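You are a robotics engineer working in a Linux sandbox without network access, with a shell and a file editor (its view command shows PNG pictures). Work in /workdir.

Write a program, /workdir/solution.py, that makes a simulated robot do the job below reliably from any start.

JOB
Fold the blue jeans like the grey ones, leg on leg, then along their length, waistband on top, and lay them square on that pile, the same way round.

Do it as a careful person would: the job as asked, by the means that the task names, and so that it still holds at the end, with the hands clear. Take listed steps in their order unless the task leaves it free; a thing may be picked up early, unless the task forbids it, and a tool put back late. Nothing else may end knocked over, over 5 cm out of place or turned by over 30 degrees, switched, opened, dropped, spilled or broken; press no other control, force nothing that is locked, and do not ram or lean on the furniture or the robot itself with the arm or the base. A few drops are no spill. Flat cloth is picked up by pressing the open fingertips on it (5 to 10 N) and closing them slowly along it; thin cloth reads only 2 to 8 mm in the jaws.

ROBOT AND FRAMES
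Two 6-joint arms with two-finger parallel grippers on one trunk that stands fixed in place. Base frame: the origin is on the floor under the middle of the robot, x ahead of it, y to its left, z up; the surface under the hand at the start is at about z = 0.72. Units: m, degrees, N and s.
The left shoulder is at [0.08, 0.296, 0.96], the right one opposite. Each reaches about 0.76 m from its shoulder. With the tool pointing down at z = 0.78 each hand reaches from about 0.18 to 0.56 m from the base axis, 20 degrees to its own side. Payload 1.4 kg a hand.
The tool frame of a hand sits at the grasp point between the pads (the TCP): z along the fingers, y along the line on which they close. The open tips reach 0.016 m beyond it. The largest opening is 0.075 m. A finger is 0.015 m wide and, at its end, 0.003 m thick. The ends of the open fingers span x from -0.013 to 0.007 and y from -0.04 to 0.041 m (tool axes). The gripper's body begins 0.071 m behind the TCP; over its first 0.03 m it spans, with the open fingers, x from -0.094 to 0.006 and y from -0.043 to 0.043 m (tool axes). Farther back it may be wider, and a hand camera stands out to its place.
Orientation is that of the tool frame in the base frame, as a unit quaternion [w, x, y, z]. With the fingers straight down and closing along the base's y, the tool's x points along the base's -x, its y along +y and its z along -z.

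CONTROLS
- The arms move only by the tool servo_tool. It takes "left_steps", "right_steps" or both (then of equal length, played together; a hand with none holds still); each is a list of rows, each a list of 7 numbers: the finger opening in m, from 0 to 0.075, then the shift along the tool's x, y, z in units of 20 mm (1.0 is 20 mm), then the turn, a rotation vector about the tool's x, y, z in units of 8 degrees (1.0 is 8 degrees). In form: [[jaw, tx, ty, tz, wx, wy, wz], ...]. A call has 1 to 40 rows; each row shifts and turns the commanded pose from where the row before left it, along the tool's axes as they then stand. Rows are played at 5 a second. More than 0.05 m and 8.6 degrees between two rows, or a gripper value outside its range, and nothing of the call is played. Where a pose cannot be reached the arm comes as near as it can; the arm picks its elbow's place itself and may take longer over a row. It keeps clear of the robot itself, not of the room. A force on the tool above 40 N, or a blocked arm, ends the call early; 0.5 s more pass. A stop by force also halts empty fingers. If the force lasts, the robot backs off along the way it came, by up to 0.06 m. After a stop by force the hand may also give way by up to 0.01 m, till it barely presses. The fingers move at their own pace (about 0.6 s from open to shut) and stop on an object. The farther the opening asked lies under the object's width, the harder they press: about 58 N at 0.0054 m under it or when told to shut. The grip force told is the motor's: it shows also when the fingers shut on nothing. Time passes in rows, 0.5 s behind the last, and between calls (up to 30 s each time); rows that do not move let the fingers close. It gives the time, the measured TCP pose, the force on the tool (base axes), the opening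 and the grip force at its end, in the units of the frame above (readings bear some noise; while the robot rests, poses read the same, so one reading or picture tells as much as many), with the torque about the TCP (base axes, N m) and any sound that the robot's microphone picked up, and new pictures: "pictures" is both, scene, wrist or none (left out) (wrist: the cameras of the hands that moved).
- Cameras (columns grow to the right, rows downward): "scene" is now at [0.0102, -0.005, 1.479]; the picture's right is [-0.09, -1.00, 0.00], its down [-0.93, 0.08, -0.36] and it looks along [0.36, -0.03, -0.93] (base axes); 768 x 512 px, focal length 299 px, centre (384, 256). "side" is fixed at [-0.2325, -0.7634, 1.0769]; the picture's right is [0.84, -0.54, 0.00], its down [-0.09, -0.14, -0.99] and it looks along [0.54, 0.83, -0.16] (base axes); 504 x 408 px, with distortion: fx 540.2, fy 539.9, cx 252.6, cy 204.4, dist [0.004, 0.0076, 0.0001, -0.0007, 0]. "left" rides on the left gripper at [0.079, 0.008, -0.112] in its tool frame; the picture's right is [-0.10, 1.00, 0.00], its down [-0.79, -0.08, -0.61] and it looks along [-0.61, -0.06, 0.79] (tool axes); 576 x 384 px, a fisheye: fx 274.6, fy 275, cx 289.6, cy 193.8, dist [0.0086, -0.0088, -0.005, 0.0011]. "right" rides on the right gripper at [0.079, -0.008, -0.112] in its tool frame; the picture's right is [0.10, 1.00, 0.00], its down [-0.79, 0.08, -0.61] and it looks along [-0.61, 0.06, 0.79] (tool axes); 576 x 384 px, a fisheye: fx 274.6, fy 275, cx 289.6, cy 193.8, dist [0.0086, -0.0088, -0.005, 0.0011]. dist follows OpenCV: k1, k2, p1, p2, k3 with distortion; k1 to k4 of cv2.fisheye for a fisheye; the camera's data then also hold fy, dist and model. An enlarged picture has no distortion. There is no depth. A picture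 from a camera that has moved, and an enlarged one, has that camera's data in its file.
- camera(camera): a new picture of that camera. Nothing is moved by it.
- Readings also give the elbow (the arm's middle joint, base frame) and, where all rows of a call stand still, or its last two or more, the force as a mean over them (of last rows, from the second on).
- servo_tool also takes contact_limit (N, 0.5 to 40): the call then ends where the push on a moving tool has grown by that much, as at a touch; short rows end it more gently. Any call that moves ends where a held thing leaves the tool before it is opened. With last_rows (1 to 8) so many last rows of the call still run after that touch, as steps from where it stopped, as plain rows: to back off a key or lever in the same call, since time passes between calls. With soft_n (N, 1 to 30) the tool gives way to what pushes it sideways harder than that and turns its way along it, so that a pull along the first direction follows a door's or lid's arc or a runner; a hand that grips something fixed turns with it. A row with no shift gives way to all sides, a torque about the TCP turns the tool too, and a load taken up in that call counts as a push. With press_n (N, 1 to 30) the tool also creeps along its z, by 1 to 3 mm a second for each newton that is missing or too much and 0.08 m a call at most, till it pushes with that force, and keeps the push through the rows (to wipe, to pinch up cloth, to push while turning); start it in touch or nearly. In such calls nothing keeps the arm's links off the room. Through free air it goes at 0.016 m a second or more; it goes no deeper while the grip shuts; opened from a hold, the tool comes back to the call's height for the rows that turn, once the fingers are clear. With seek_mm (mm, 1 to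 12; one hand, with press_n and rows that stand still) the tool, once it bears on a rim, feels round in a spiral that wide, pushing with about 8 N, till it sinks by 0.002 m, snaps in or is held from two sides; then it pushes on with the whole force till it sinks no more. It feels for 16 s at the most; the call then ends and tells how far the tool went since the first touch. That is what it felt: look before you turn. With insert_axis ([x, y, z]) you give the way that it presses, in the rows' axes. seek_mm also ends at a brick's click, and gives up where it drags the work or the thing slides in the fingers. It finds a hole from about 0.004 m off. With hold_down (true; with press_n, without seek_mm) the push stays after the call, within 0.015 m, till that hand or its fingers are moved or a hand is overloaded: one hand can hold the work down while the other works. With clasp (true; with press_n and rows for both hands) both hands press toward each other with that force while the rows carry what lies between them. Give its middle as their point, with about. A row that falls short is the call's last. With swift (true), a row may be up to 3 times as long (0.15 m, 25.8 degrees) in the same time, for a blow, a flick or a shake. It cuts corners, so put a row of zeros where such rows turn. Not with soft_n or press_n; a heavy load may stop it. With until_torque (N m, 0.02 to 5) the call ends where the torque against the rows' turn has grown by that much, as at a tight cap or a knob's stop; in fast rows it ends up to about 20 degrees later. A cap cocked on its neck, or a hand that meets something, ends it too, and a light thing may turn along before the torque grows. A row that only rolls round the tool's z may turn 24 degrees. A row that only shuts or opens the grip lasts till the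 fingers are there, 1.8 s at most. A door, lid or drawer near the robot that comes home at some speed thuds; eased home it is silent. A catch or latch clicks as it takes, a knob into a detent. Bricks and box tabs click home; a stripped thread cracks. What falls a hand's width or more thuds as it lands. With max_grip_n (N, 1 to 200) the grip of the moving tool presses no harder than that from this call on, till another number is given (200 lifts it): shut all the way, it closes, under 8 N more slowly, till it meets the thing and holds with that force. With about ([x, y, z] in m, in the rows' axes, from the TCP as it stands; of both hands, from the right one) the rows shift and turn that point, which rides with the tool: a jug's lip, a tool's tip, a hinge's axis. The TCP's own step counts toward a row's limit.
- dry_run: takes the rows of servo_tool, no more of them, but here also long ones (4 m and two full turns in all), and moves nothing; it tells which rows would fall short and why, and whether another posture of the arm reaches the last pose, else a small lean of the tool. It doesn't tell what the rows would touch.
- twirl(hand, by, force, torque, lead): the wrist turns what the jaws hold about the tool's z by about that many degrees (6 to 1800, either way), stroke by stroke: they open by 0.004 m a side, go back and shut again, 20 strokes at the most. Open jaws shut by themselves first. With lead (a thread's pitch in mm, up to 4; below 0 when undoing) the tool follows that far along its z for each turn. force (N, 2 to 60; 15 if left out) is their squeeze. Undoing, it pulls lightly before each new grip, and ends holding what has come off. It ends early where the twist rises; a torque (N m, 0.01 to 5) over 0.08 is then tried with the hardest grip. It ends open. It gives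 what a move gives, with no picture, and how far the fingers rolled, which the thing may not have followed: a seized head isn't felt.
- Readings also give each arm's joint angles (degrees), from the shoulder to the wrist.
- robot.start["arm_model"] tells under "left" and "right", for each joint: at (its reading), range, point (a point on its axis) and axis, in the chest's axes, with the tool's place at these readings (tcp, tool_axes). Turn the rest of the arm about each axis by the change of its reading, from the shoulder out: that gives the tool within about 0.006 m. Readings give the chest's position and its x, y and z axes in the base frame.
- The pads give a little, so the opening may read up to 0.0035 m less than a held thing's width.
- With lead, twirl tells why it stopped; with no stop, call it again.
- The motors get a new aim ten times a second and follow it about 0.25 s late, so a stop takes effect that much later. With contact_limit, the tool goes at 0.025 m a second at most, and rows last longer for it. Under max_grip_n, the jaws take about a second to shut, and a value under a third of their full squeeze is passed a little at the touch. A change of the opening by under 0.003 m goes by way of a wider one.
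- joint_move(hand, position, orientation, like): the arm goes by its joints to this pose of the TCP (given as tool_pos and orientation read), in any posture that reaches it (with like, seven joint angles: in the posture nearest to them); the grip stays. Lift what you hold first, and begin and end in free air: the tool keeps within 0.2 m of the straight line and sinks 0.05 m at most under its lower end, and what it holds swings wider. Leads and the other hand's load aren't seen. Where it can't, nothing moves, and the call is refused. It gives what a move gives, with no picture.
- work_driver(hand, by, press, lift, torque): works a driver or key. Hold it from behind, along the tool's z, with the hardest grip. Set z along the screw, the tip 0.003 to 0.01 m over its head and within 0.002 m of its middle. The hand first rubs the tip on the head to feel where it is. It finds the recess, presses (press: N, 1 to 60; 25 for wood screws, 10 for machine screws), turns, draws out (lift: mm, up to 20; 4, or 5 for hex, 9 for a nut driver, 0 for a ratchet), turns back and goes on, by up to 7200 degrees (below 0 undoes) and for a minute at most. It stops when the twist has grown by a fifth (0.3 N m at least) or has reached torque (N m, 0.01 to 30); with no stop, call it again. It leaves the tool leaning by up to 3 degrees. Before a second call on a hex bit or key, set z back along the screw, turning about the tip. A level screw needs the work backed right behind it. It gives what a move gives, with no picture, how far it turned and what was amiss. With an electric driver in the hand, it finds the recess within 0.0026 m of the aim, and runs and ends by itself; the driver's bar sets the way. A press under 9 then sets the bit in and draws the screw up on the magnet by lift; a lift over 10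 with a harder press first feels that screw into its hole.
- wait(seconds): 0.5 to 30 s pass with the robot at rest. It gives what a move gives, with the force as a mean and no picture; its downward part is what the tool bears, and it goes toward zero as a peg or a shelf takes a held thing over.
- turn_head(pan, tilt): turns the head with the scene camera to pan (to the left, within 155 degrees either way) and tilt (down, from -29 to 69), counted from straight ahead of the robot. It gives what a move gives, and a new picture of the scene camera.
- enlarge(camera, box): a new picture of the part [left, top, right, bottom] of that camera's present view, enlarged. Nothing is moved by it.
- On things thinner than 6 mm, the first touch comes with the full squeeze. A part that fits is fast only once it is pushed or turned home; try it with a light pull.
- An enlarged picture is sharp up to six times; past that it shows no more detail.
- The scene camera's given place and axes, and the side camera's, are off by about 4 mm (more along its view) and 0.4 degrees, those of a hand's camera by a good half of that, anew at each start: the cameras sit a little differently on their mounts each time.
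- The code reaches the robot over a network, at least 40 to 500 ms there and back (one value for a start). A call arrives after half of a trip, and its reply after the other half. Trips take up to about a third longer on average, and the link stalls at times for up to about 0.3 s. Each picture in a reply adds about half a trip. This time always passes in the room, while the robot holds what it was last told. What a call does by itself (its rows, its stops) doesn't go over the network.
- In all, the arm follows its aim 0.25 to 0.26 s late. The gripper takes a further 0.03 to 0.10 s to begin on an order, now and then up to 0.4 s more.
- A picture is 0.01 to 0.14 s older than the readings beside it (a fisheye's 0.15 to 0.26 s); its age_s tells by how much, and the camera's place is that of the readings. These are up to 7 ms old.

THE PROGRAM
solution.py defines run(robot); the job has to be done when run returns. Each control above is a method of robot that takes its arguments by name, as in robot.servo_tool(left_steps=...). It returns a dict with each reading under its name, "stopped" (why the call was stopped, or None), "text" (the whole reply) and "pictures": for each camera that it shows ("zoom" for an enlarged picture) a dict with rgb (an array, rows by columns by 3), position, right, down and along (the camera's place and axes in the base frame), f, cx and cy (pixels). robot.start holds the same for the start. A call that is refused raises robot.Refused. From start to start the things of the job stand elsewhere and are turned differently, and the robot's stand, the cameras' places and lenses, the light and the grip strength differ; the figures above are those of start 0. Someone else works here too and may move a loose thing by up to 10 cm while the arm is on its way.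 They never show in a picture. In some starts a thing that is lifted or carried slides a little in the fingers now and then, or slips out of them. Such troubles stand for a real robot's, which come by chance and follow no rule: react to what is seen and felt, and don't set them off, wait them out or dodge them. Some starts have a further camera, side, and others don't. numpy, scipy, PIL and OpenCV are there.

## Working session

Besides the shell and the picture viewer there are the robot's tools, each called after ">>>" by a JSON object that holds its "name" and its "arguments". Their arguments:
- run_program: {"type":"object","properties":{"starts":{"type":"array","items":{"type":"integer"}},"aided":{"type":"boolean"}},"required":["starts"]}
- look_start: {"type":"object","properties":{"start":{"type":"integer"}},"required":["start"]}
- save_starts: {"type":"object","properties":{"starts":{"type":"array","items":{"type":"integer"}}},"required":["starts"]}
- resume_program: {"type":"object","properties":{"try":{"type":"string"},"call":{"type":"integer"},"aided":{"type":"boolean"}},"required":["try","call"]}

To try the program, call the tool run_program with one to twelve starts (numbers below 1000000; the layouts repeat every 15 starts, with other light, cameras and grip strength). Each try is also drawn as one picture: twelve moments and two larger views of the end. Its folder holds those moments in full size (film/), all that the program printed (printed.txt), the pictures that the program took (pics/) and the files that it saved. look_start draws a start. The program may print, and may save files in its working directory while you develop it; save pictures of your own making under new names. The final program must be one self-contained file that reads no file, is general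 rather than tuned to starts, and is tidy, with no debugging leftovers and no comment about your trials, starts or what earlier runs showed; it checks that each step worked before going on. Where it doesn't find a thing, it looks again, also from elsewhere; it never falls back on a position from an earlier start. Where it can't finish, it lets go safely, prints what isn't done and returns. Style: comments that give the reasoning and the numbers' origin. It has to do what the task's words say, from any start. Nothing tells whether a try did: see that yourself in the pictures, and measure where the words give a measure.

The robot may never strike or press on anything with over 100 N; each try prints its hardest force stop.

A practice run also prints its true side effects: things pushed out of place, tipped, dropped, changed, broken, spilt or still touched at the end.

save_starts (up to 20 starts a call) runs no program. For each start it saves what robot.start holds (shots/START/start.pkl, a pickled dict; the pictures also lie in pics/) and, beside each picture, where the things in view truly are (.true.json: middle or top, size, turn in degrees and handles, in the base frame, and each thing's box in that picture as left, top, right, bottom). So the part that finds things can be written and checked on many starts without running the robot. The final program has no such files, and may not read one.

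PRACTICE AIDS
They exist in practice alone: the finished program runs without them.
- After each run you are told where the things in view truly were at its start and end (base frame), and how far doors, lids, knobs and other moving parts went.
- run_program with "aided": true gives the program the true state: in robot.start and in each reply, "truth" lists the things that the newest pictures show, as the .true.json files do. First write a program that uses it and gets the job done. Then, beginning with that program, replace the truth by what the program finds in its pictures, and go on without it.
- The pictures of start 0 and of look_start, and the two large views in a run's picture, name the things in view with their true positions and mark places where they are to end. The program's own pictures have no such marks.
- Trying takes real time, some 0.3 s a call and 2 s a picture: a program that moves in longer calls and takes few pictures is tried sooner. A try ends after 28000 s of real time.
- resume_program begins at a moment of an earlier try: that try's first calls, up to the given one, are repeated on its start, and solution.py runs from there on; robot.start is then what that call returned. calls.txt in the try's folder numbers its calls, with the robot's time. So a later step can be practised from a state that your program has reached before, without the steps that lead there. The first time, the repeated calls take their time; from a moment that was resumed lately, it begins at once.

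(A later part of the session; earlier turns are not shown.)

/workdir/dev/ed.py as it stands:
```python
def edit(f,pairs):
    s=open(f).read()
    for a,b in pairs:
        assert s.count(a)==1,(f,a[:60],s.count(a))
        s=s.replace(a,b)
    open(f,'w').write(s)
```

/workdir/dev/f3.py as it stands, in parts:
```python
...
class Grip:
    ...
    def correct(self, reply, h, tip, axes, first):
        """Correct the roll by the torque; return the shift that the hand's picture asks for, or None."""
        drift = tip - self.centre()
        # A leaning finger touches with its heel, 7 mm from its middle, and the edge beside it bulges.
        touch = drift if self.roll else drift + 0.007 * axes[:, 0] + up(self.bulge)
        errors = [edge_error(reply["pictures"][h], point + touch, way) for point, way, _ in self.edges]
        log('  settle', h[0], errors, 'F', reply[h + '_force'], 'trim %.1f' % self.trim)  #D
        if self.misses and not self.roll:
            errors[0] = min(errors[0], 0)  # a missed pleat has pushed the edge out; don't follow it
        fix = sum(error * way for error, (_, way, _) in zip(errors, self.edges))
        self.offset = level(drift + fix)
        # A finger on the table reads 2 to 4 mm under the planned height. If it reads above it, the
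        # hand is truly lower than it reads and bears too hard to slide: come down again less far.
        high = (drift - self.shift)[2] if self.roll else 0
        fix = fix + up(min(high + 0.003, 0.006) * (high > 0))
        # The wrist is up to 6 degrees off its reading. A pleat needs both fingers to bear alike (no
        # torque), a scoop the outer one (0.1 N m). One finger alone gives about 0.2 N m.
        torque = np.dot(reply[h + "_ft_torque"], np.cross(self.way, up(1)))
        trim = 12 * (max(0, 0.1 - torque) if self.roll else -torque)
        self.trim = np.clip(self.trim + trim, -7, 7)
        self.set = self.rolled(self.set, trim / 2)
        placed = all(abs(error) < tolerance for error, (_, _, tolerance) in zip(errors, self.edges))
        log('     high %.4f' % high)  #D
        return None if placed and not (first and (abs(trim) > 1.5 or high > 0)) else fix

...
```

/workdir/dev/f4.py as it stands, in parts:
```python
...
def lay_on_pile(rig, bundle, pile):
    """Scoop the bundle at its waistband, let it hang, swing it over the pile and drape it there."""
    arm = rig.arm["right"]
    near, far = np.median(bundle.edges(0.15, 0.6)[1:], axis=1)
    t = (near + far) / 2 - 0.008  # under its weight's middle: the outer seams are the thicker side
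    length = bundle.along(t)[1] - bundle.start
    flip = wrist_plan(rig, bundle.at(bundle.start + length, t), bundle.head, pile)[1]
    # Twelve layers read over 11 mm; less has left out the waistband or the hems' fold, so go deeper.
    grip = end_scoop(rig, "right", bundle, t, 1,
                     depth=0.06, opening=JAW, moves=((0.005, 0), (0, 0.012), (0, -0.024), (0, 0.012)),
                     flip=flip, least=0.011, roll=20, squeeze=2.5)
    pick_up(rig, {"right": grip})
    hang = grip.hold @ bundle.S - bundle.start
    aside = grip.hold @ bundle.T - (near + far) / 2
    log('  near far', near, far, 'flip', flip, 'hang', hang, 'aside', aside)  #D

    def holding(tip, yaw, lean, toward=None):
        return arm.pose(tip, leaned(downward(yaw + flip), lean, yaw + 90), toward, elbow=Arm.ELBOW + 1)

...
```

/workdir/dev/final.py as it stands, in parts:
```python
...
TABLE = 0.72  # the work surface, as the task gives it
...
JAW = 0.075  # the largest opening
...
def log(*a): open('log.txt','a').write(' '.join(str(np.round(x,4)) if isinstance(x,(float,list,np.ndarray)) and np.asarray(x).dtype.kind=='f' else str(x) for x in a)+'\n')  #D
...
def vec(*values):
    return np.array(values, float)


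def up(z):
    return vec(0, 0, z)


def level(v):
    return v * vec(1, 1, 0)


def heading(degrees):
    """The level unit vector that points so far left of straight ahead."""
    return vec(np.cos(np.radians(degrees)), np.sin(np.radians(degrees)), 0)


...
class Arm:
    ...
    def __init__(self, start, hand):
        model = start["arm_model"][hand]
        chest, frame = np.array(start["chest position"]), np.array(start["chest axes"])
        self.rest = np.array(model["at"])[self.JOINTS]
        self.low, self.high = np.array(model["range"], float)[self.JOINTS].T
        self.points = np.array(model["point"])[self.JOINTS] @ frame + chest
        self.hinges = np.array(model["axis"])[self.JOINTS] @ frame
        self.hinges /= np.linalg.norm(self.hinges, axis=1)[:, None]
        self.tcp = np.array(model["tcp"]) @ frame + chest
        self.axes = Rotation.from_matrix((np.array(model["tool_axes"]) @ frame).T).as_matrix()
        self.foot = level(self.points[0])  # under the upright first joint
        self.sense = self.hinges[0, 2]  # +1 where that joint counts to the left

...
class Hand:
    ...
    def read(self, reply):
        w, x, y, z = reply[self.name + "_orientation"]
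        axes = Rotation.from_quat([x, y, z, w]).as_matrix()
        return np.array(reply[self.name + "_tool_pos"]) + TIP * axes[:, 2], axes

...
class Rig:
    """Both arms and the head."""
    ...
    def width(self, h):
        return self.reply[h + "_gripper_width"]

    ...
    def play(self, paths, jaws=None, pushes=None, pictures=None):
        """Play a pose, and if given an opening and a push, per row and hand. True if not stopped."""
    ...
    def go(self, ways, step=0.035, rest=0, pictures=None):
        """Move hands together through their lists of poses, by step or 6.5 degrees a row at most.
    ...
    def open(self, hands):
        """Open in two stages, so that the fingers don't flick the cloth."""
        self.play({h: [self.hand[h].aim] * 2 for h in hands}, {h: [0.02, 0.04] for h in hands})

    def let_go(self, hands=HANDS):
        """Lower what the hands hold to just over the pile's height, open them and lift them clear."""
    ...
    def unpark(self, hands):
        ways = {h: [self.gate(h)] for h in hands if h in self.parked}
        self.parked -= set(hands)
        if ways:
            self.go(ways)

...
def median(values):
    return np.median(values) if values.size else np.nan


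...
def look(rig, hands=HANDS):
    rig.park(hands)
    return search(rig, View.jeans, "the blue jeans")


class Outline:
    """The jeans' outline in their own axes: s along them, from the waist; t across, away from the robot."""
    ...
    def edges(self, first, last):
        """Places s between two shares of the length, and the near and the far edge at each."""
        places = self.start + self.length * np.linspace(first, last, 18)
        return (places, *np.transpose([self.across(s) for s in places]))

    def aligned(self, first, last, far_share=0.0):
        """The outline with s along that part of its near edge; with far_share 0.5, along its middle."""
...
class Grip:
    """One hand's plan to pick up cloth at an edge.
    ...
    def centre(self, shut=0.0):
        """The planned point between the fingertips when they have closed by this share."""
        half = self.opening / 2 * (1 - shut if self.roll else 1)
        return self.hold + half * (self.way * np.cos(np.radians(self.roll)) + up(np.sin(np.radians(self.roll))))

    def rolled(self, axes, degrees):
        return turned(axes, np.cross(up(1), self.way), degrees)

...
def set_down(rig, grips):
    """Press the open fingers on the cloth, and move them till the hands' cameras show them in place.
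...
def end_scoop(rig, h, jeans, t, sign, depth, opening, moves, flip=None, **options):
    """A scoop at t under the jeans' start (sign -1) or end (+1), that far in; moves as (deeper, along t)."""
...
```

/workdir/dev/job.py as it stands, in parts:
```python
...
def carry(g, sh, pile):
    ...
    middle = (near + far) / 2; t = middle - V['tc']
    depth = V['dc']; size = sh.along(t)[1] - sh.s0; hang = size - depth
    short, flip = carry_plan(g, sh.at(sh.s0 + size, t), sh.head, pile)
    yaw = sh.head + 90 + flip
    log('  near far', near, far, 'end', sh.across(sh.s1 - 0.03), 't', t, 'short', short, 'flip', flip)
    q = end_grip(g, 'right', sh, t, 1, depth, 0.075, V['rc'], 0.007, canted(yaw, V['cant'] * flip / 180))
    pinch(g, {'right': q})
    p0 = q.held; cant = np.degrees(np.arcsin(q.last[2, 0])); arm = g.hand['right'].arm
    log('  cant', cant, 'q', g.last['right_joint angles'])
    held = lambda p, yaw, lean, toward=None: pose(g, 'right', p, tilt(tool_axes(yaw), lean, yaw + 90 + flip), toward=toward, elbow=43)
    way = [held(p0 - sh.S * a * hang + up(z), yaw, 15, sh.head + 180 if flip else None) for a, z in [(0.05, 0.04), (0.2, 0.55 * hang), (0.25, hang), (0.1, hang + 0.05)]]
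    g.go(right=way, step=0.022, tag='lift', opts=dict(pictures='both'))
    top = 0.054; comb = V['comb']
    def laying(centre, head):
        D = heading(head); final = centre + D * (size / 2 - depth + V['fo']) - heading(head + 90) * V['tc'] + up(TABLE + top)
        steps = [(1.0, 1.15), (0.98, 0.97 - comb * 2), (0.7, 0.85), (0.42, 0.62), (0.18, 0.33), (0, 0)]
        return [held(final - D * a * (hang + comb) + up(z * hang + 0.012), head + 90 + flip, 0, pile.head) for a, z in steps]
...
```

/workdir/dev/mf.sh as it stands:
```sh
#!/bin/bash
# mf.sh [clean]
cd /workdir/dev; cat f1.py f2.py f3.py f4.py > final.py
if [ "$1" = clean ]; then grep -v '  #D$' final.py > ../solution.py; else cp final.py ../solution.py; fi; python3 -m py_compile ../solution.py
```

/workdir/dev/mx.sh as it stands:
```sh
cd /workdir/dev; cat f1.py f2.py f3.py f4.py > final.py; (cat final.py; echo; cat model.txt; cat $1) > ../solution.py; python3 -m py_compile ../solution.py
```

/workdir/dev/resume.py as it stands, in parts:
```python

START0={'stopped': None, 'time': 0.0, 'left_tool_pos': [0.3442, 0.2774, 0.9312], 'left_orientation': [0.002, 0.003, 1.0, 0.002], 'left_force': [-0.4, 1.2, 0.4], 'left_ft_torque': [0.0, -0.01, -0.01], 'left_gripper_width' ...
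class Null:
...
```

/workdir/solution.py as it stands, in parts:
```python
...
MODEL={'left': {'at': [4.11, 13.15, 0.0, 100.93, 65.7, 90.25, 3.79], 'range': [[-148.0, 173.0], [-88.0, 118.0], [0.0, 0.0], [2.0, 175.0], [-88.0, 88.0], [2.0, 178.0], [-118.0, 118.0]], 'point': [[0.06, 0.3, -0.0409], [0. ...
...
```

```bash
cd /workdir/dev; cat > x4.py <<'E'

def run(robot):
    robot.start['arm_model']=MODEL
    rig=Rig(robot); rig.parked={'left'}
    rig.let_go(['right'])
    view=look(rig); bundle=Outline(view.blue,-93).aligned(0.15,0.85)
    near, far = np.median(bundle.edges(0.15, 0.6)[1:], axis=1)
    t = (near + far) / 2 - 0.008
    h='right'
    grip = end_scoop(rig, "right", bundle, t, 1, depth=0.06, opening=JAW, moves=(), flip=180, least=0.011, roll=20, squeeze=2.5)
    rig.unpark([h])
    for i in range(10):
        set_down(rig,{h:grip})
        log('SET',i,rig.reply['right_tool_pos'],rig.reply['right_force'],rig.reply['right_ft_torque'],rig.reply['right_joint angles'])
        shares=np.arange(1,5)/13
        path=[(grip.centre(share) + grip.shift + up(0.0003 * (k % 2)), grip.set) for k, share in enumerate(shares)]
        ok=rig.play({h:path},{h:JAW*(1-shares)},{h:[2.5]*4})
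        log('SHUT',ok,rig.reply['right_tool_pos'],rig.reply['right_force'],rig.reply['right_ft_torque'],rig.width(h))
        rig.play({h:[(grip.centre()+grip.shift+up(0.01),grip.set)]*2},{h:[0.065,JAW]})
E
bash mx.sh x4.py
```

```text
(no output)
```

>>> {"name": "resume_program", "arguments": {"try": "054_start376", "call": 64}}

```text
start 376: the program ran to its end; ended at 225 s after 54 calls; force stops 2, the hardest at 40 N; side effects: none; picture: runs/057_start376/film.png
truly, at the start (base frame, m): blue jeans middle [0.417, 0.023, 0.724]; folded grey jeans middle [0.349, -0.503, 0.76], turned -76.0 degrees
truly, at the end (base frame, m): blue jeans middle [0.328, 0.062, 0.734]
```

```bash
cd /workdir/runs; cat 057*/log.txt
```

```text
  settle r [-0.0405] F [-3.1 -2.7 27.9] trim 0.0
     high -0.0065
  settle r [-0.0145] F [-3.8 -2.3 26.5] trim 0.0
     high -0.0067
  settle r [-0.0025] F [-4.8 -2.8 25.1] trim 0.0
     high -0.0067
SET 0 [ 0.3123 -0.0354  0.7445] [-4.8 -2.8 25.1] [-0.89  0.4  -0.17] [  47.6   30.5    0.   128.2    9.6   79.  -113.4]
   TEXT ['stopped in row 4 (right hand): the force on the tool passed its limit at 40 N (the readings are from after the stop); the commanded pose is now the measured one']
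SHUT False [ 0.3158 -0.0346  0.7441] [-1.6 -1.2  5.8] [ 0.16 -0.09 -0.04] 0.0522
  settle r [0.012] F [-1.   0.1 13.7] trim 0.0
     high -0.0033
  settle r [0.005] F [-2.6 -0.8 12. ] trim 0.0
     high -0.0028
  settle r [-0.003] F [-2.9 -1.5 15. ] trim 0.0
     high -0.0036
SET 1 [ 0.3153 -0.0381  0.7474] [-2.9 -1.5 15. ] [-0.5   0.18  0.02] [  45.9   29.3    0.   130.2    6.8   76.6 -113.6]
   TEXT ['stopped in row 3 (right hand): the force on the tool passed its limit at 40 N (the readings are from after the stop); the commanded pose is now the measured one']
SHUT False [ 0.3167 -0.0357  0.7466] [-1.6 -0.2  2.9] [-0.02 -0.03 -0.02] 0.0577
  settle r [0.0005] F [-1.7 -0.5 12.4] trim 0.0
     high -0.0027
SET 2 [ 0.3177 -0.0369  0.7482] [-1.7 -0.5 12.4] [-0.43  0.23 -0.14] [  45.7   29.4    0.   130.1    6.4   76.7 -113.5]
SHUT True [ 0.3237 -0.0253  0.7452] [-3.2 -5.   7.8] [-0.04  0.07  0.07] 0.0502
  settle r [-0.004] F [-1.1  1.1 10.7] trim 0.0
     high -0.0025
SET 3 [ 0.3197 -0.0361  0.7484] [-1.1  1.1 10.7] [-0.43  0.21 -0.09] [  45.7   29.6    0.   129.9    6.    77.  -113.5]
SHUT True [ 0.3215 -0.0289  0.7452] [-5.1 -6.4  9.6] [ 0.03 -0.02  0.08] 0.0517
  settle r [-0.005] F [-2.7  0.  10.8] trim 0.0
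     high -0.0028
SET 4 [ 0.3195 -0.0381  0.7481] [-2.7  0.  10.8] [-0.38  0.17 -0.05] [  45.6   29.4    0.   130.2    6.2   77.2 -113.9]
SHUT True [ 0.3221 -0.0291  0.7453] [-4.6 -7.4  9.3] [ 0.02 -0.03  0.15] 0.0524
  settle r [-0.004] F [ 0.   1.2 11. ] trim 0.0
     high -0.0028
SET 5 [ 0.3213 -0.0377  0.7481] [ 0.   1.2 11. ] [-0.44  0.19 -0.07] [  45.5   29.5    0.   130.1    5.9   77.3 -113.7]
SHUT True [ 0.3235 -0.0301  0.7454] [-3.2 -6.5  7. ] [ 0.04 -0.06  0.11] 0.052
  settle r [-0.005] F [-2.3 -0.3 10.1] trim 0.0
     high -0.0030
SET 6 [ 0.3188 -0.0385  0.7479] [-2.3 -0.3 10.1] [-0.36  0.14 -0.08] [  45.6   29.3    0.   130.4    6.1   77.2 -113.9]
SHUT True [ 0.3228 -0.0292  0.7452] [-3.1 -7.1  9.3] [ 0.04 -0.01  0.07] 0.0523
  settle r [-0.0035] F [-1.8  0.2 10.4] trim 0.0
     high -0.0031
SET 7 [ 0.3206 -0.0371  0.7479] [-1.8  0.2 10.4] [-0.4   0.19 -0.05] [  45.7   29.6    0.   130.     6.1   77.4 -113.7]
SHUT True [ 0.3231 -0.0295  0.7454] [-3.6 -6.8  8.2] [ 0.   -0.04  0.06] 0.0521
  settle r [-0.003] F [-1.3  0.6 11.1] trim 0.0
     high -0.0028
SET 8 [ 0.3201 -0.0368  0.7481] [-1.3  0.6 11.1] [-0.36  0.22 -0.11] [  45.6   29.6    0.   129.9    6.3   77.1 -113.9]
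SHUT True [ 0.3225 -0.0292  0.7453] [-2.9 -5.9  7.9] [-0.03  0.03  0.1 ] 0.0519
  settle r [-0.003] F [-1.2  0.9 11.1] trim 0.0
     high -0.0031
SET 9 [ 0.3199 -0.0367  0.7478] [-1.2  0.9 11.1] [-0.5   0.17 -0.13] [  45.7   29.5    0.   130.     6.1   77.1 -113.8]
SHUT True [ 0.3219 -0.0293  0.7451] [-6.4 -7.2  9.4] [ 0.04 -0.04  0.1 ] 0.0517
```

```bash
cd /workdir/dev; cat > x4.py <<'E'

def run(robot):
    robot.start['arm_model']=MODEL
    rig=Rig(robot); rig.parked={'left'}
    h='right'
    tip,axes=rig.hand[h].aim
    way=heading(-93)
    grip=Grip(level(tip)+way*0.03+up(TABLE+0.003),way,JAW,None,[],0,[],roll=20); grip.set=axes
    rig.hand[h].jaw=JAW
    rig.go({h:[(tip+up(0.04),axes),(grip.centre()+up(0.04),axes),(grip.centre()+up(0.014),axes)]})
    for i in range(24):
        v=i%3
        rig.play({h:[(grip.centre()+up(z),axes) for z in (0.012,0.012,0.006,0,0,0,0)]},{h:[0.065]+[JAW]*6},{h:6.5*vec(0,0,0,0,0.6,1,1)})
        a=(rig.reply['right_tool_pos'][2],rig.reply['right_force'][2])
        shares=np.arange(1,5)/13; zs=[0,0.0003,0,0.0003]; push=[2.5]*4
        if v==1: shares=np.r_[0,shares]; zs=[0.001]+zs; push=[0]+push
        if v==2: shares=np.r_[0,shares]; zs=[0.0003]+zs; push=[2.5]+push
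        path=[(grip.centre(share) + up(z), axes) for z, share in zip(zs,shares)]
        ok=rig.play({h:path},{h:JAW*(1-shares)},{h:push})
        log('SHUT',v,a,ok,rig.reply['right_tool_pos'],rig.reply['right_force'],rig.width(h))
E
bash mx.sh x4.py
```

```text
(no output)
```

>>> {"name": "resume_program", "arguments": {"try": "054_start376", "call": 65}}

```text
start 376: the program ran to its end; ended at 223 s after 49 calls; force stops 12, the hardest at 40 N; side effects: none; picture: runs/058_start376/film.png
truly, at the start (base frame, m): blue jeans middle [0.417, 0.023, 0.724]; folded grey jeans middle [0.349, -0.503, 0.76], turned -76.0 degrees
truly, at the end (base frame, m): blue jeans middle [0.325, 0.064, 0.734]; folded grey jeans middle [0.357, -0.5, 0.733], turned -79.0 degrees; folded grey jeans middle [0.349, -0.503, 0.76], turned -76.0 degrees
```

```bash
cd /workdir/runs; cat 058*/log.txt
```

```text
   TEXT ['stopped in row 2 (right hand): the force on the tool passed its limit at 40 N (the readings are from after the stop); the commanded pose is now the measured one']
SHUT 0 (0.7457, 12.2) False [ 0.3061 -0.105   0.7462] [-0.7 -0.2 -0.4] 0.0688
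SHUT 1 (0.7461, 11.7) True [ 0.3094 -0.1021  0.7431] [-5.7 -6.3 11.9] 0.0519
   TEXT ['stopped in row 5 (right hand): the force on the tool passed its limit at 40 N (the readings are from after the stop); the commanded pose is now the measured one']
SHUT 2 (0.746, 12.5) False [ 0.3061 -0.1072  0.7443] [-0.2 -0.4  2.4] 0.0573
SHUT 0 (0.7468, 12.5) True [ 0.3103 -0.1003  0.7434] [-3.8 -6.4 10.4] 0.0519
   TEXT ['stopped in row 5 (right hand): the force on the tool passed its limit at 40 N (the readings are from after the stop); the commanded pose is now the measured one']
SHUT 1 (0.7459, 14.4) False [ 0.3055 -0.1048  0.7432] [-1.   0.7  3.6] 0.0518
SHUT 2 (0.7466, 14.5) True [ 0.3079 -0.1012  0.7431] [-4.9 -7.2  9.9] 0.0517
SHUT 0 (0.746, 16.6) True [ 0.3047 -0.1048  0.7428] [-6.4 -7.2 13.5] 0.0523
   TEXT ['stopped in row 5 (right hand): the force on the tool passed its limit at 40 N (the readings are from after the stop); the commanded pose is now the measured one']
SHUT 1 (0.7459, 12.5) False [ 0.3056 -0.1051  0.7433] [-1.   0.   4.3] 0.0516
SHUT 2 (0.7469, 14.3) True [ 0.3089 -0.0998  0.7435] [-5.6 -6.  10.8] 0.0526
   TEXT ['stopped in row 2 (right hand): the force on the tool passed its limit at 40 N (the readings are from after the stop); the commanded pose is now the measured one']
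SHUT 0 (0.7461, 14.5) False [ 0.3061 -0.1054  0.7452] [-1.9  1.2  4.3] 0.063
SHUT 1 (0.7465, 11.5) True [ 0.3089 -0.1005  0.743 ] [-4.2 -7.2 12.3] 0.0519
SHUT 2 (0.746, 13.4) True [ 0.3055 -0.105   0.7422] [-6.9 -7.1 13.8] 0.0525
   TEXT ['stopped in row 2 (right hand): the force on the tool passed its limit at 40 N (the readings are from after the stop); the commanded pose is now the measured one']
SHUT 0 (0.7459, 14.0) False [ 0.3062 -0.1081  0.7451] [-2.5  0.2  4.7] 0.0632
   TEXT ['stopped in row 5 (right hand): the force on the tool passed its limit at 40 N (the readings are from after the stop); the commanded pose is now the measured one']
SHUT 1 (0.7465, 12.0) False [ 0.309  -0.1029  0.744 ] [-0.1 -0.1  3.2] 0.0515
SHUT 2 (0.7464, 12.4) True [ 0.3088 -0.1018  0.7431] [-4.7 -6.7  9.3] 0.0516
   TEXT ['stopped in row 2 (right hand): the force on the tool passed its limit at 40 N (the readings are from after the stop); the commanded pose is now the measured one']
SHUT 0 (0.7459, 14.8) False [ 0.3061 -0.1069  0.745 ] [-1.8  1.2  4.6] 0.0632
SHUT 1 (0.7465, 12.6) True [ 0.3107 -0.0999  0.7436] [-3.9 -6.4  9.8] 0.0525
SHUT 2 (0.746, 13.4) True [ 0.3048 -0.1025  0.7429] [-5.9 -6.7 13.1] 0.0521
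SHUT 0 (0.7459, 14.3) True [ 0.3051 -0.105   0.7424] [-6.  -6.8 13.3] 0.0527
   TEXT ['stopped in row 5 (right hand): the force on the tool passed its limit at 40 N (the readings are from after the stop); the commanded pose is now the measured one']
SHUT 1 (0.7458, 12.1) False [ 0.3066 -0.1053  0.7443] [-1.1  1.2  3.5] 0.0576
SHUT 2 (0.7463, 12.7) True [ 0.3103 -0.1005  0.7433] [-4.7 -6.8 13.3] 0.0523
   TEXT ['stopped in row 6 (right hand): the force on the tool passed its limit at 40 N (the readings are from after the stop); the commanded pose is now the measured one']
SHUT 0 (0.7471, 4.0) True [ 0.3076 -0.1023  0.7428] [-6.5 -5.9 11.4] 0.0523
SHUT 1 (0.746, 16.0) True [ 0.308  -0.1024  0.7425] [-5.3 -6.2 10.5] 0.0516
   TEXT ['stopped in row 5 (right hand): the force on the tool passed its limit at 40 N (the readings are from after the stop); the commanded pose is now the measured one']
SHUT 2 (0.746, 14.6) False [ 0.3057 -0.106   0.7433] [-1.2  0.1  3.7] 0.0514
```

```bash
cd /workdir/runs; for d in 046* 052*; do echo "$d $(awk '/^bundle/{f=1} f' $d/log.txt | awk '/near far/{print "flip", $6; exit} /settle/{sub(/.*F /,""); printf "%s ", $0} /high/{printf "h%s ", $2} / w /{printf "w%s | ", $3}')"; done
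```

```text
046_start334 [0.7 0.2 8.3] trim 0.0 h-0.0032 [ 2.  -0.4  7.9] trim 0.0 h-0.0031 w[0.0141] | flip 0
046_start335 [ 0.7 -1.5  8.1] trim 0.0 h-0.0033 [ 0.  -0.9  7.2] trim 0.0 h-0.0033 w[0.0155] | flip 0
046_start336 [ 0.6 -0.6 10.7] trim 0.0 h0.0014 [ 0.9  0.2 10.3] trim 0.0 h-0.0021 w[0.0139] | flip 180
046_start337 [ 0.8 -1.  11.3] trim 0.0 h-0.0020 [ 0.5 -1.3 10.4] trim 0.0 h-0.0020 w[0.0135] | flip 0
046_start338 [ 2.  -0.4  8.1] trim 0.0 h-0.0026 [-1.   0.   7.7] trim 0.0 h-0.0026 w[0.0148] | flip 0
046_start339 [-0.2 -0.5 11.6] trim 0.0 h-0.0001 [-0.9  0.2 12.6] trim 0.0 h-0.0001 w[0.0152] | flip 180
046_start340 [ 1.7 -0.3  9.8] trim 0.0 h-0.0028 [ 1.6 -1.4  9. ] trim 0.0 h-0.0029 w[0.0146] | flip 0
046_start341 [ 0.7 -0.6  7.7] trim 0.0 h-0.0036 w[0.0164] | flip 0
046_start342 [ 0.3 -2.1 10.7] trim 0.0 h-0.0016 [ 0.3 -0.9  9.7] trim 0.0 h-0.0018 w[0.0175] | flip 0
046_start343 [-1.1 -1.5 11.9] trim 0.0 h0.0017 [-0.4 -0.6  9.8] trim 0.0 h-0.0020 [-1.4 -0.2 10.2] trim 0.0 h-0.0018 w[0.0164] | flip 180
046_start344 [-0.1 -1.4  8.9] trim 0.0 h-0.0021 [0.4 1.5 9.5] trim 0.0 h-0.0047 w[0.0142] | flip 180
046_start346 [ 0.9 -0.6  7.6] trim 0.0 h-0.0027 [-0.4 -0.8  9.1] trim 0.0 h-0.0027 w[0.0129] | flip 180
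052_start358 [-2.3 -1.9 15.2] trim 0.0 h0.0013 [-0.6 -0.6 13.4] trim 0.0 h-0.0017 [ 0.2 -0.1 12.4] trim 0.0 h-0.0018 w[0.0126] | flip 180
052_start359 [ 1.5 -0.1  8.7] trim 0.0 h-0.0046 w[0.0128] | flip 180
052_start360 [-0.6 -1.  11.8] trim 0.0 h-0.0034 [-2.1 -2.1 11.2] trim 0.0 h-0.0033 w[0.017] | flip 180
052_start361 [-1.7 -2.  12.4] trim 0.0 h-0.0033 [-1.1 -0.6 14.3] trim 0.0 h-0.0033 w[0.0119] | [-2.1  0.9 16.2] trim 0.0 h-0.0033 [-1.3 -0.8 13.5] trim 0.0 h-0.0032 w[0.0112] | [-0.8 -0.7 12.4] trim 0.0 h-0.0033 [ 0.2 -0.2 12.8] trim 0.0 h-0.0030 w[0.0121] | flip 180
052_start362 [-1.  -1.  10.4] trim 0.0 h-0.0001 [0.2 0.5 8.6] trim 0.0 h0.0003 w[0.0142] | flip 180
052_start363 [ 1.  -1.2  8.3] trim 0.0 h-0.0024 [-1.5 -2.   8.7] trim 0.0 h-0.0024 w[0.0146] | flip 0
052_start364 [-1.1 -1.   8.2] trim 0.0 h-0.0035 [2.3 1.2 7.3] trim 0.0 h-0.0035 w[0.0124] | flip 0
052_start365 [ 0.5 -1.8  8. ] trim 0.0 h-0.0031 [0.2 0.1 5.5] trim 0.0 h-0.0031 w[0.0116] | [-1.9  2.   9. ] trim 0.0 h-0.0031 [ 1.4 -0.6  8.5] trim 0.0 h-0.0038 w[0.0124] | flip 0
052_start366 [-1.5 -2.6 13.2] trim 0.0 h0.0011 [ 0.3  0.  11.4] trim 0.0 h-0.0017 w[0.0138] | flip 180
052_start367 [ 1.  -1.3  9.9] trim 0.0 h-0.0021 [ 0.7 -1.2  9.3] trim 0.0 h-0.0020 w[0.014] | flip 0
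052_start368 [-0.5 -0.6 12.2] trim 0.0 h0.0137 [-0.7  1.   5.7] trim 0.0 h-0.0023 [-0.5  0.3  5.8] trim 0.0 h-0.0061 [-0.2  1.6  6.1] trim 0.0 h-0.0059 w[0.0119] | [0.8 1.  7.3] trim 0.0 h-0.0062 [1.2 0.4 7.8] trim 0.0 h-0.0062 w[0.0151] | flip 0
052_start369 [ 0.  -0.4 11.4] trim 0.0 h-0.0004 [ 0.5 -0.3 12.4] trim 0.0 h-0.0003 w[0.0131] | flip 180
```

```bash
cd /workdir/dev; cat > x4.py <<'E'

def run(robot):
    robot.start['arm_model']=MODEL
    rig=Rig(robot); rig.parked={'left'}
    h='right'
    tip,axes=rig.hand[h].aim
    way=heading(-93)
    grip=Grip(level(tip)+way*0.02+up(TABLE+0.003),way,JAW,None,[],0,[],roll=20); grip.set=axes
    rig.hand[h].jaw=JAW
    rig.go({h:[(tip+up(0.04),axes),(grip.centre()+up(0.04),axes),(grip.centre()+up(0.014),axes)]})
    axes0=axes
    for i in range(60):
        v=i%5
        f,s,r=[(4,2.5,20),(3,2,20),(4,1,20),(4,2.5,25),(4,2.5,16)][v]
        grip.roll=r; axes=grip.rolled(axes0,r-20)
        rig.play({h:[(grip.centre()+up(z),axes) for z in (0.012,0.025,0.014,0.006,0,0,0,0)]},{h:[0.06]+[JAW]*7},{h:f*vec(0,0,0,0,0,0.6,1,1)})
        a=(rig.reply['right_tool_pos'][2],rig.reply['right_force'][2])
        shares=np.arange(1,9)/13; zs=[0,0.0003]*4; push=[s]*8
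        path=[(grip.centre(share) + up(z), axes) for z, share in zip(zs,shares)]
        ok=rig.play({h:path},{h:JAW*(1-shares)},{h:push})
        t,ax=rig.hand[h].read(rig.reply)
        log('SHUT',v,a,ok,t-path[-1][0],rig.reply['right_force'],rig.width(h), 'outer z %.4f'%(t[2]-abs(ax[2,1])*rig.width(h)/2))
E
bash mx.sh x4.py
```

```text
(no output)
```

>>> {"name": "resume_program", "arguments": {"try": "054_start376", "call": 65}}

```text
start 376: the program ran to its end; ended at 377 s after 121 calls; force stops 38, the hardest at 40 N; side effects: none; picture: runs/059_start376/film.png
truly, at the start (base frame, m): blue jeans middle [0.417, 0.023, 0.724]; folded grey jeans middle [0.349, -0.503, 0.76], turned -76.0 degrees
truly, at the end (base frame, m): blue jeans middle [0.331, 0.073, 0.734]; folded grey jeans middle [0.349, -0.503, 0.76], turned -76.0 degrees
```

```bash
cd /workdir/runs; grep -c TEXT 059*/log.txt; grep SHUT 059*/log.txt | sort -s -k2,2
```

```text
37
SHUT 0 (0.746, 11.4) False [-0.013  -0.0299 -0.0005] [-1.1  0.3  2.7] 0.0521 outer z 0.7213
SHUT 0 (0.7462, 13.8) False [-0.01   -0.0274  0.0021] [-1.   0.9  3.5] 0.0632 outer z 0.7216
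SHUT 0 (0.7457, 11.1) False [-0.014  -0.0313 -0.0022] [ 0.4 -0.3  3.6] 0.0403 outer z 0.7215
SHUT 0 (0.7462, 12.6) False [-0.0094 -0.0283  0.0018] [-1.6 -0.1  4.4] 0.0635 outer z 0.7214
SHUT 0 (0.7458, 11.6) True [-0.0156 -0.0365 -0.0062] [-7.4 -9.9 20.4] 0.0295 outer z 0.7195
SHUT 0 (0.7463, 14.4) False [-0.0124 -0.029  -0.0014] [-1.2 -0.4  3.2] 0.0459 outer z 0.7213
SHUT 0 (0.7462, 10.3) False [-0.0098 -0.0275 -0.0002] [-1.1 -0.1  2.5] 0.0523 outer z 0.7215
SHUT 0 (0.7464, 11.9) False [-0.0109 -0.0281  0.0008] [-1.3  0.5  3.5] 0.0573 outer z 0.7215
SHUT 0 (0.7461, 12.3) False [-0.0116 -0.031  -0.0007] [0.2 0.4 2.4] 0.0519 outer z 0.7213
SHUT 0 (0.7457, 10.6) False [-0.0125 -0.0314 -0.0015] [-0.6 -0.4  4.7] 0.0466 outer z 0.7212
SHUT 0 (0.7462, 11.5) True [-0.0162 -0.0335 -0.0056] [ -6.5 -10.7  18.6] 0.0294 outer z 0.7199
SHUT 0 (0.7463, 11.9) False [-0.0108 -0.0288 -0.0028] [-1.1  0.2  4.1] 0.0344 outer z 0.7214
SHUT 1 (0.7471, 7.8) False [-0.0112 -0.0265 -0.0033] [-0.2  0.2  3.7] 0.0291 outer z 0.7215
SHUT 1 (0.7463, 11.0) False [-0.0101 -0.0291 -0.0027] [-0.3  0.3  4.4] 0.0346 outer z 0.7214
SHUT 1 (0.7468, 9.9) False [-0.0116 -0.0261 -0.0026] [-0.7 -0.4  2.9] 0.0345 outer z 0.7215
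SHUT 1 (0.7465, 9.3) False [-0.0109 -0.0287 -0.0002] [-0.1  0.8  3. ] 0.0514 outer z 0.7216
SHUT 1 (0.7454, 11.1) False [-0.0103 -0.0347 -0.0001] [-0.3 -0.2  3.9] 0.0573 outer z 0.7211
SHUT 1 (0.7464, 9.8) False [-0.0097 -0.0261 -0.0015] [-0.3  0.   2.7] 0.0405 outer z 0.7217
SHUT 1 (0.7469, 9.9) True [-0.0097 -0.0237 -0.0042] [-5.9 -7.6 15.3] 0.0296 outer z 0.7207
SHUT 1 (0.7464, 10.0) False [-0.0075 -0.0262  0.0032] [0.4 0.1 0.3] 0.0682 outer z 0.7216
SHUT 1 (0.7466, 11.5) False [-0.0113 -0.0272  0.0001] [-0.9  0.1  2.7] 0.0514 outer z 0.7215
SHUT 1 (0.7468, 9.2) True [-0.0102 -0.0243 -0.0038] [-6.4 -9.4 15.4] 0.0292 outer z 0.7210
SHUT 1 (0.7461, 10.9) False [-0.0092 -0.032  -0.0004] [-1.1  0.   4.3] 0.051 outer z 0.7214
SHUT 1 (0.7467, 11.3) False [-0.0101 -0.0271  0.0012] [-0.7  0.4  2.4] 0.0573 outer z 0.7218
SHUT 2 (0.7469, 9.9) False [-0.0098 -0.0266  0.002 ] [0.1 0.8 3. ] 0.0636 outer z 0.7213
SHUT 2 (0.7464, 11.4) True [-0.0081 -0.0196 -0.0035] [-5.  -8.8 11.7] 0.0288 outer z 0.7212
SHUT 2 (0.7464, 9.5) False [-0.0094 -0.0235 -0.0023] [-1.2  0.4  4. ] 0.0345 outer z 0.7217
SHUT 2 (0.7464, 13.1) False [-0.0091 -0.0249  0.0036] [-0.8 -0.5  0.8] 0.069 outer z 0.7218
SHUT 2 (0.7466, 8.5) True [-0.0089 -0.0217 -0.0036] [-6.2 -9.7 13.5] 0.0295 outer z 0.7211
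SHUT 2 (0.7467, 11.2) True [-0.0094 -0.0212 -0.0035] [-5.8 -8.8 14. ] 0.0296 outer z 0.7212
SHUT 2 (0.7464, 11.5) False [-0.0083 -0.0259 -0.0004] [-0.8  0.   2.9] 0.0459 outer z 0.7219
SHUT 2 (0.7461, 12.5) False [-0.0113 -0.0296 -0.001 ] [-0.9  0.4  3.5] 0.0458 outer z 0.7216
SHUT 2 (0.7467, 11.7) True [-0.0092 -0.021  -0.0035] [-5.9 -9.1 12.5] 0.029 outer z 0.7212
SHUT 2 (0.7463, 12.4) False [-0.0114 -0.0284 -0.0017] [0.  0.1 2.3] 0.0398 outer z 0.7218
SHUT 2 (0.7462, 11.8) False [-0.0089 -0.0235 -0.0022] [-0.5  0.   4.1] 0.0347 outer z 0.7218
SHUT 2 (0.7467, 11.5) False [-0.011  -0.0272  0.0021] [-0.3 -0.3  4.1] 0.0636 outer z 0.7214
SHUT 3 (0.7497, 16.3) False [-0.0107 -0.0283  0.002 ] [-1.2 -0.3  4.7] 0.0519 outer z 0.7228
SHUT 3 (0.7507, 3.0) False [-0.0068 -0.0236  0.0054] [-0.4  0.2 -0.1] 0.064 outer z 0.7232
SHUT 3 (0.7501, 13.6) True [-0.014 -0.029 -0.004] [ -9.1 -10.7  24.2] 0.0292 outer z 0.7213
SHUT 3 (0.7491, 17.3) True [-0.0189 -0.04   -0.0053] [ -9.7 -12.4  30.5] 0.0289 outer z 0.7206
SHUT 3 (0.7496, 16.0) True [-0.0201 -0.0371 -0.005 ] [-10.  -12.   29.5] 0.0288 outer z 0.7208
SHUT 3 (0.7497, 13.7) False [-0.0101 -0.0281  0.0053] [-1.8 -0.5  5.7] 0.0693 outer z 0.7226
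SHUT 3 (0.7499, 14.5) True [-0.0177 -0.0354 -0.0048] [-11.  -11.5  30.5] 0.0291 outer z 0.7209
SHUT 3 (0.75, 14.6) False [-0.0109 -0.0268  0.0042] [-1.5 -1.1  3.9] 0.0629 outer z 0.7226
SHUT 3 (0.7499, 14.8) False [-0.0092 -0.0266  0.0059] [-0.6 -1.1  0.4] 0.0691 outer z 0.7229
SHUT 3 (0.75, 16.0) False [-0.0092 -0.0272  0.0043] [-0.9 -0.2  3.7] 0.0633 outer z 0.7225
SHUT 3 (0.7499, 12.7) False [-0.0118 -0.0273  0.0034] [-1.5  0.   4.6] 0.0576 outer z 0.7229
SHUT 3 (0.7496, 13.8) False [-0.0123 -0.0301  0.0007] [-0.8  0.   4.4] 0.046 outer z 0.7227
SHUT 4 (0.7438, 8.0) True [-0.011  -0.0258 -0.0052] [-3.4 -8.   9.9] 0.0287 outer z 0.7199
SHUT 4 (0.7428, 8.2) True [-0.0142 -0.0321 -0.0061] [-4.1 -7.7 13.5] 0.0292 outer z 0.7193
SHUT 4 (0.7435, 8.5) True [-0.0112 -0.0275 -0.0054] [-4.1 -9.  12.6] 0.0291 outer z 0.7197
SHUT 4 (0.7431, 8.5) True [-0.0151 -0.0363 -0.0065] [-4.  -8.6 14. ] 0.0289 outer z 0.7191
SHUT 4 (0.7438, 8.1) True [-0.0122 -0.0276 -0.0053] [-4.3 -7.8 11.3] 0.0292 outer z 0.7198
SHUT 4 (0.7436, 10.6) True [-0.0113 -0.0297 -0.0058] [-4.  -7.3 13.6] 0.0296 outer z 0.7194
SHUT 4 (0.7435, 8.5) True [-0.0122 -0.0297 -0.0056] [-4.7 -8.6 13. ] 0.0294 outer z 0.7197
SHUT 4 (0.7434, 8.4) True [-0.0103 -0.0286 -0.0055] [-3.3 -8.8 11. ] 0.0297 outer z 0.7196
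SHUT 4 (0.7429, 9.9) True [-0.0128 -0.0326 -0.0059] [-4.6 -8.6 13.4] 0.0295 outer z 0.7195
SHUT 4 (0.7433, 10.0) True [-0.0106 -0.0276 -0.0055] [-4.2 -7.3 11.5] 0.029 outer z 0.7196
SHUT 4 (0.7434, 8.9) True [-0.0117 -0.0294 -0.0055] [-5.1 -7.5 13.1] 0.0291 outer z 0.7198
SHUT 4 (0.7433, 9.6) True [-0.0114 -0.0273 -0.0054] [-4.3 -7.7 11.1] 0.0292 outer z 0.7197
```

```bash
cd /workdir/runs; python3 - <<'E'
from PIL import Image
import numpy as np
d='054_start377/pics/'
L=lambda f:np.array(Image.open(d+f+'.png').convert('RGB').resize((500,333)))
rows=[['027_zoom','035_zoom','068_zoom'],['041_right','048_right','057_right'],['074_right','084_zoom','092_zoom']]
Image.fromarray(np.vstack([np.hstack([L(f) for f in r]) for r in rows])).save('/workdir/pics/m.png')
E
```

```text
(no output)
```

View /workdir/pics/m.png

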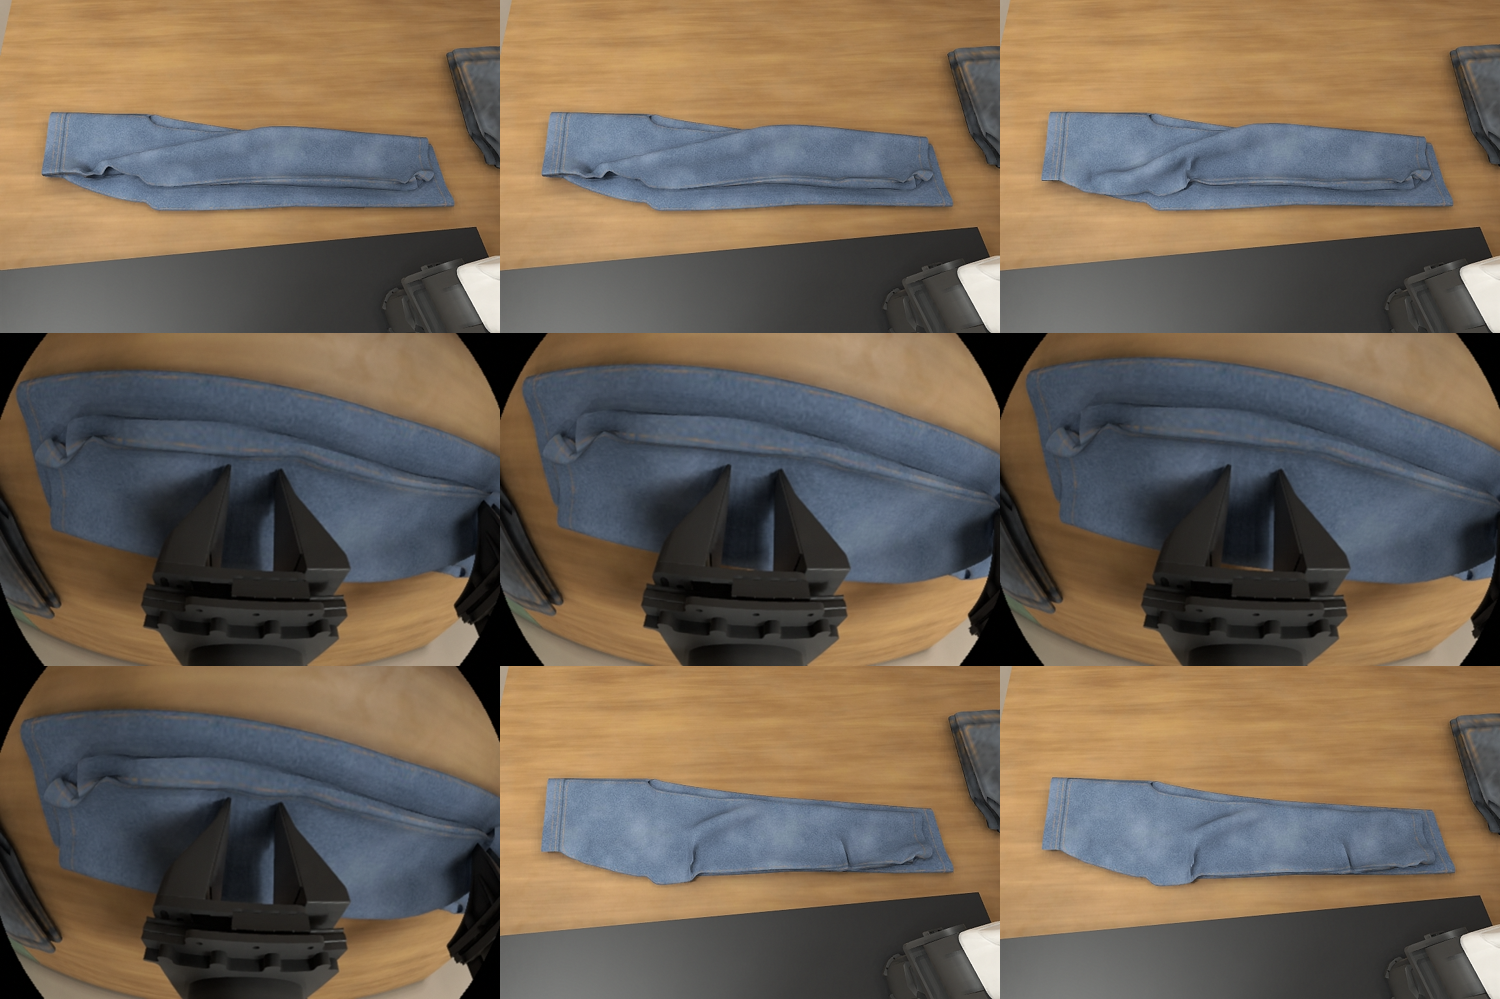

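```bash
cd /workdir/dev; python3 - <<'E'
from ed import edit
edit('f4.py',[("flip=flip, least=0.011, roll=20, squeeze=2.5)","flip=flip, least=0.011, roll=17, squeeze=2.5)"),
("""    # Twelve layers read over 11 mm; less has left out the waistband or the hems' fold, so go deeper.
""","""    # Twelve layers read over 11 mm; less has left out the waistband or the hems' fold, so go deeper.
    # The roll sets the inner finger 22 mm up, on the bundle; steeper, the outer one stubs on the table.
""")])
edit('f3.py',[("log('     high %.4f' % high)  #D","log('     high %.4f' % high, 'tq %.2f' % np.dot(reply[h + '_ft_torque'], np.cross(self.way, up(1))))  #D")])
E
./mf.sh; cd ../runs; rm -rf 055* 056* 057*/pics 058*/pics 059*/pics
```

```text
(no output)
```

>>> {"name": "run_program", "arguments": {"starts": [382,383,384,385,388,389,390,391,392,396,405,406]}}

```text
start 382: the program ran to its end; ended at 174 s after 73 calls; force stops 0; side effects: none; picture: runs/060_start382/film.png
truly, at the start (base frame, m): blue jeans middle [0.417, -0.048, 0.724]
truly, at the end (base frame, m): blue jeans middle [0.357, -0.574, 0.788]; folded grey jeans middle [0.364, -0.58, 0.76], turned -100.0 degrees; folded grey jeans middle [0.372, -0.581, 0.733], turned -103.0 degrees
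Done: the jeans lie on the pile, 8 mm and 3 degrees off it.

start 383: the program ran to its end; ended at 214 s after 84 calls; force stops 0; side effects: none; picture: runs/060_start383/film.png
truly, at the start (base frame, m): blue jeans middle [0.523, 0.059, 0.724]
truly, at the end (base frame, m): blue jeans middle [0.507, -0.45, 0.788]; gold baseball topper middle [0.297, -0.917, 0.763], turned 45.0 degrees
Done: the jeans lie on the pile, 1 mm and 0 degrees off it.

start 384: the program ran to its end; ended at 177 s after 78 calls; force stops 0; side effects: none; picture: runs/060_start384/film.png
truly, at the start (base frame, m): blue jeans middle [0.452, -0.012, 0.724]
truly, at the end (base frame, m): blue jeans middle [0.378, -0.543, 0.788]; folded grey jeans middle [0.381, -0.554, 0.76], turned -91.0 degrees; folded grey jeans middle [0.389, -0.553, 0.733], turned -94.0 degrees
Done: the jeans lie on the pile, 5 mm and 4 degrees off it.

start 385: the program ran to its end; ended at 163 s after 67 calls; force stops 0; side effects: none; picture: runs/060_start385/film.png
truly, at the start (base frame, m): blue jeans middle [0.417, 0.023, 0.724]
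truly, at the end (base frame, m): blue jeans middle [0.411, -0.505, 0.787]; folded grey jeans middle [0.405, -0.506, 0.76], turned -108.0 degrees; folded grey jeans middle [0.413, -0.507, 0.733], turned -111.0 degrees; gold baseball topper middle [0.191, -0.952, 0.763], turned 45.0 degrees
Done: the jeans lie on the pile, 6 mm and 1 degrees off it.

start 388: the program ran to its end; ended at 181 s after 79 calls; force stops 0; side effects: none; picture: runs/060_start388/film.png
truly, at the start (base frame, m): blue jeans middle [0.417, 0.023, 0.724]
truly, at the end (base frame, m): blue jeans middle [0.353, -0.402, 0.764]; folded grey jeans middle [0.382, -0.49, 0.76], turned -81.0 degrees; folded grey jeans middle [0.39, -0.488, 0.733], turned -83.0 degrees
Not done: laying them square on the pile. Reason: they lie 264 mm and 50 degrees off the pile.

start 389: the program ran to its end; ended at 220 s after 80 calls; force stops 0; side effects: none; picture: runs/060_start389/film.png
truly, at the start (base frame, m): blue jeans middle [0.452, -0.083, 0.724]; folded grey jeans middle [0.394, -0.619, 0.76], turned -93.0 degrees
truly, at the end (base frame, m): blue jeans middle [0.393, -0.621, 0.789]; folded grey jeans middle [0.394, -0.619, 0.76], turned -93.0 degrees; folded grey jeans middle [0.402, -0.618, 0.733], turned -95.0 degrees
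Done: the jeans lie on the pile, 7 mm and 5 degrees off it.

start 390: the program ran to its end; ended at 204 s after 80 calls; force stops 0; side effects: none; picture: runs/060_start390/film.png
truly, at the start (base frame, m): blue jeans middle [0.417, 0.023, 0.724]
truly, at the end (base frame, m): blue jeans middle [0.358, -0.524, 0.789]; folded grey jeans middle [0.358, -0.507, 0.76], turned -88.0 degrees; folded grey jeans middle [0.366, -0.505, 0.733], turned -91.0 degrees; gold baseball topper middle [0.191, -0.952, 0.763], turned 45.0 degrees
Done: the jeans lie on the pile, 13 mm and 5 degrees off it.

start 391: the program ran to its end; ended at 214 s after 78 calls; force stops 0; side effects: none; picture: runs/060_start391/film.png
truly, at the start (base frame, m): blue jeans middle [0.417, 0.023, 0.724]; folded grey jeans middle [0.349, -0.503, 0.76], turned -76.0 degrees; folded grey jeans middle [0.357, -0.5, 0.733], turned -79.0 degrees
truly, at the end (base frame, m): blue jeans middle [0.35, -0.518, 0.787]; folded grey jeans middle [0.349, -0.503, 0.76], turned -76.0 degrees; folded grey jeans middle [0.357, -0.5, 0.733], turned -79.0 degrees; gold baseball topper middle [0.191, -0.952, 0.763], turned 45.0 degrees
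Done: the jeans lie on the pile, 13 mm and 4 degrees off it.

start 392: the program ran to its end; ended at 264 s after 98 calls; force stops 0; side effects: none; picture: runs/060_start392/film.png
truly, at the start (base frame, m): blue jeans middle [0.452, -0.154, 0.724]
truly, at the end (base frame, m): blue jeans middle [0.401, -0.679, 0.788]; folded grey jeans middle [0.399, -0.687, 0.76], turned -96.0 degrees; folded grey jeans middle [0.406, -0.686, 0.733], turned -98.0 degrees
Done: the jeans lie on the pile, 5 mm and 2 degrees off it.

start 396: the program ran to its end; ended at 215 s after 87 calls; force stops 0; side effects: none; picture: runs/060_start396/film.png
truly, at the start (base frame, m): blue jeans middle [0.452, -0.012, 0.724]
truly, at the end (base frame, m): blue jeans middle [0.417, -0.548, 0.791]; folded grey jeans middle [0.414, -0.549, 0.76], turned -87.0 degrees; folded grey jeans middle [0.422, -0.548, 0.733], turned -89.0 degrees
Done: the jeans lie on the pile, 8 mm and 0 degrees off it.

start 405: the program ran to its end; ended at 200 s after 87 calls; force stops 0; side effects: none; picture: runs/060_start405/film.png
truly, at the start (base frame, m): blue jeans middle [0.417, 0.023, 0.724]
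truly, at the end (base frame, m): blue jeans middle [0.348, -0.518, 0.787]; folded grey jeans middle [0.359, -0.507, 0.76], turned -88.0 degrees; folded grey jeans middle [0.366, -0.505, 0.733], turned -91.0 degrees; gold baseball topper middle [0.191, -0.952, 0.763], turned 45.0 degrees
Done: the jeans lie on the pile, 3 mm and 3 degrees off it.

start 406: the program ran to its end; ended at 205 s after 91 calls; force stops 0; side effects: none; picture: runs/060_start406/film.png
truly, at the start (base frame, m): blue jeans middle [0.417, 0.023, 0.724]
truly, at the end (base frame, m): blue jeans middle [0.348, -0.517, 0.787]; folded grey jeans middle [0.35, -0.503, 0.76], turned -76.0 degrees; folded grey jeans middle [0.357, -0.5, 0.733], turned -79.0 degrees; gold baseball topper middle [0.191, -0.952, 0.763], turned 45.0 degrees
Done: the jeans lie on the pile, 4 mm and 6 degrees off it.
```

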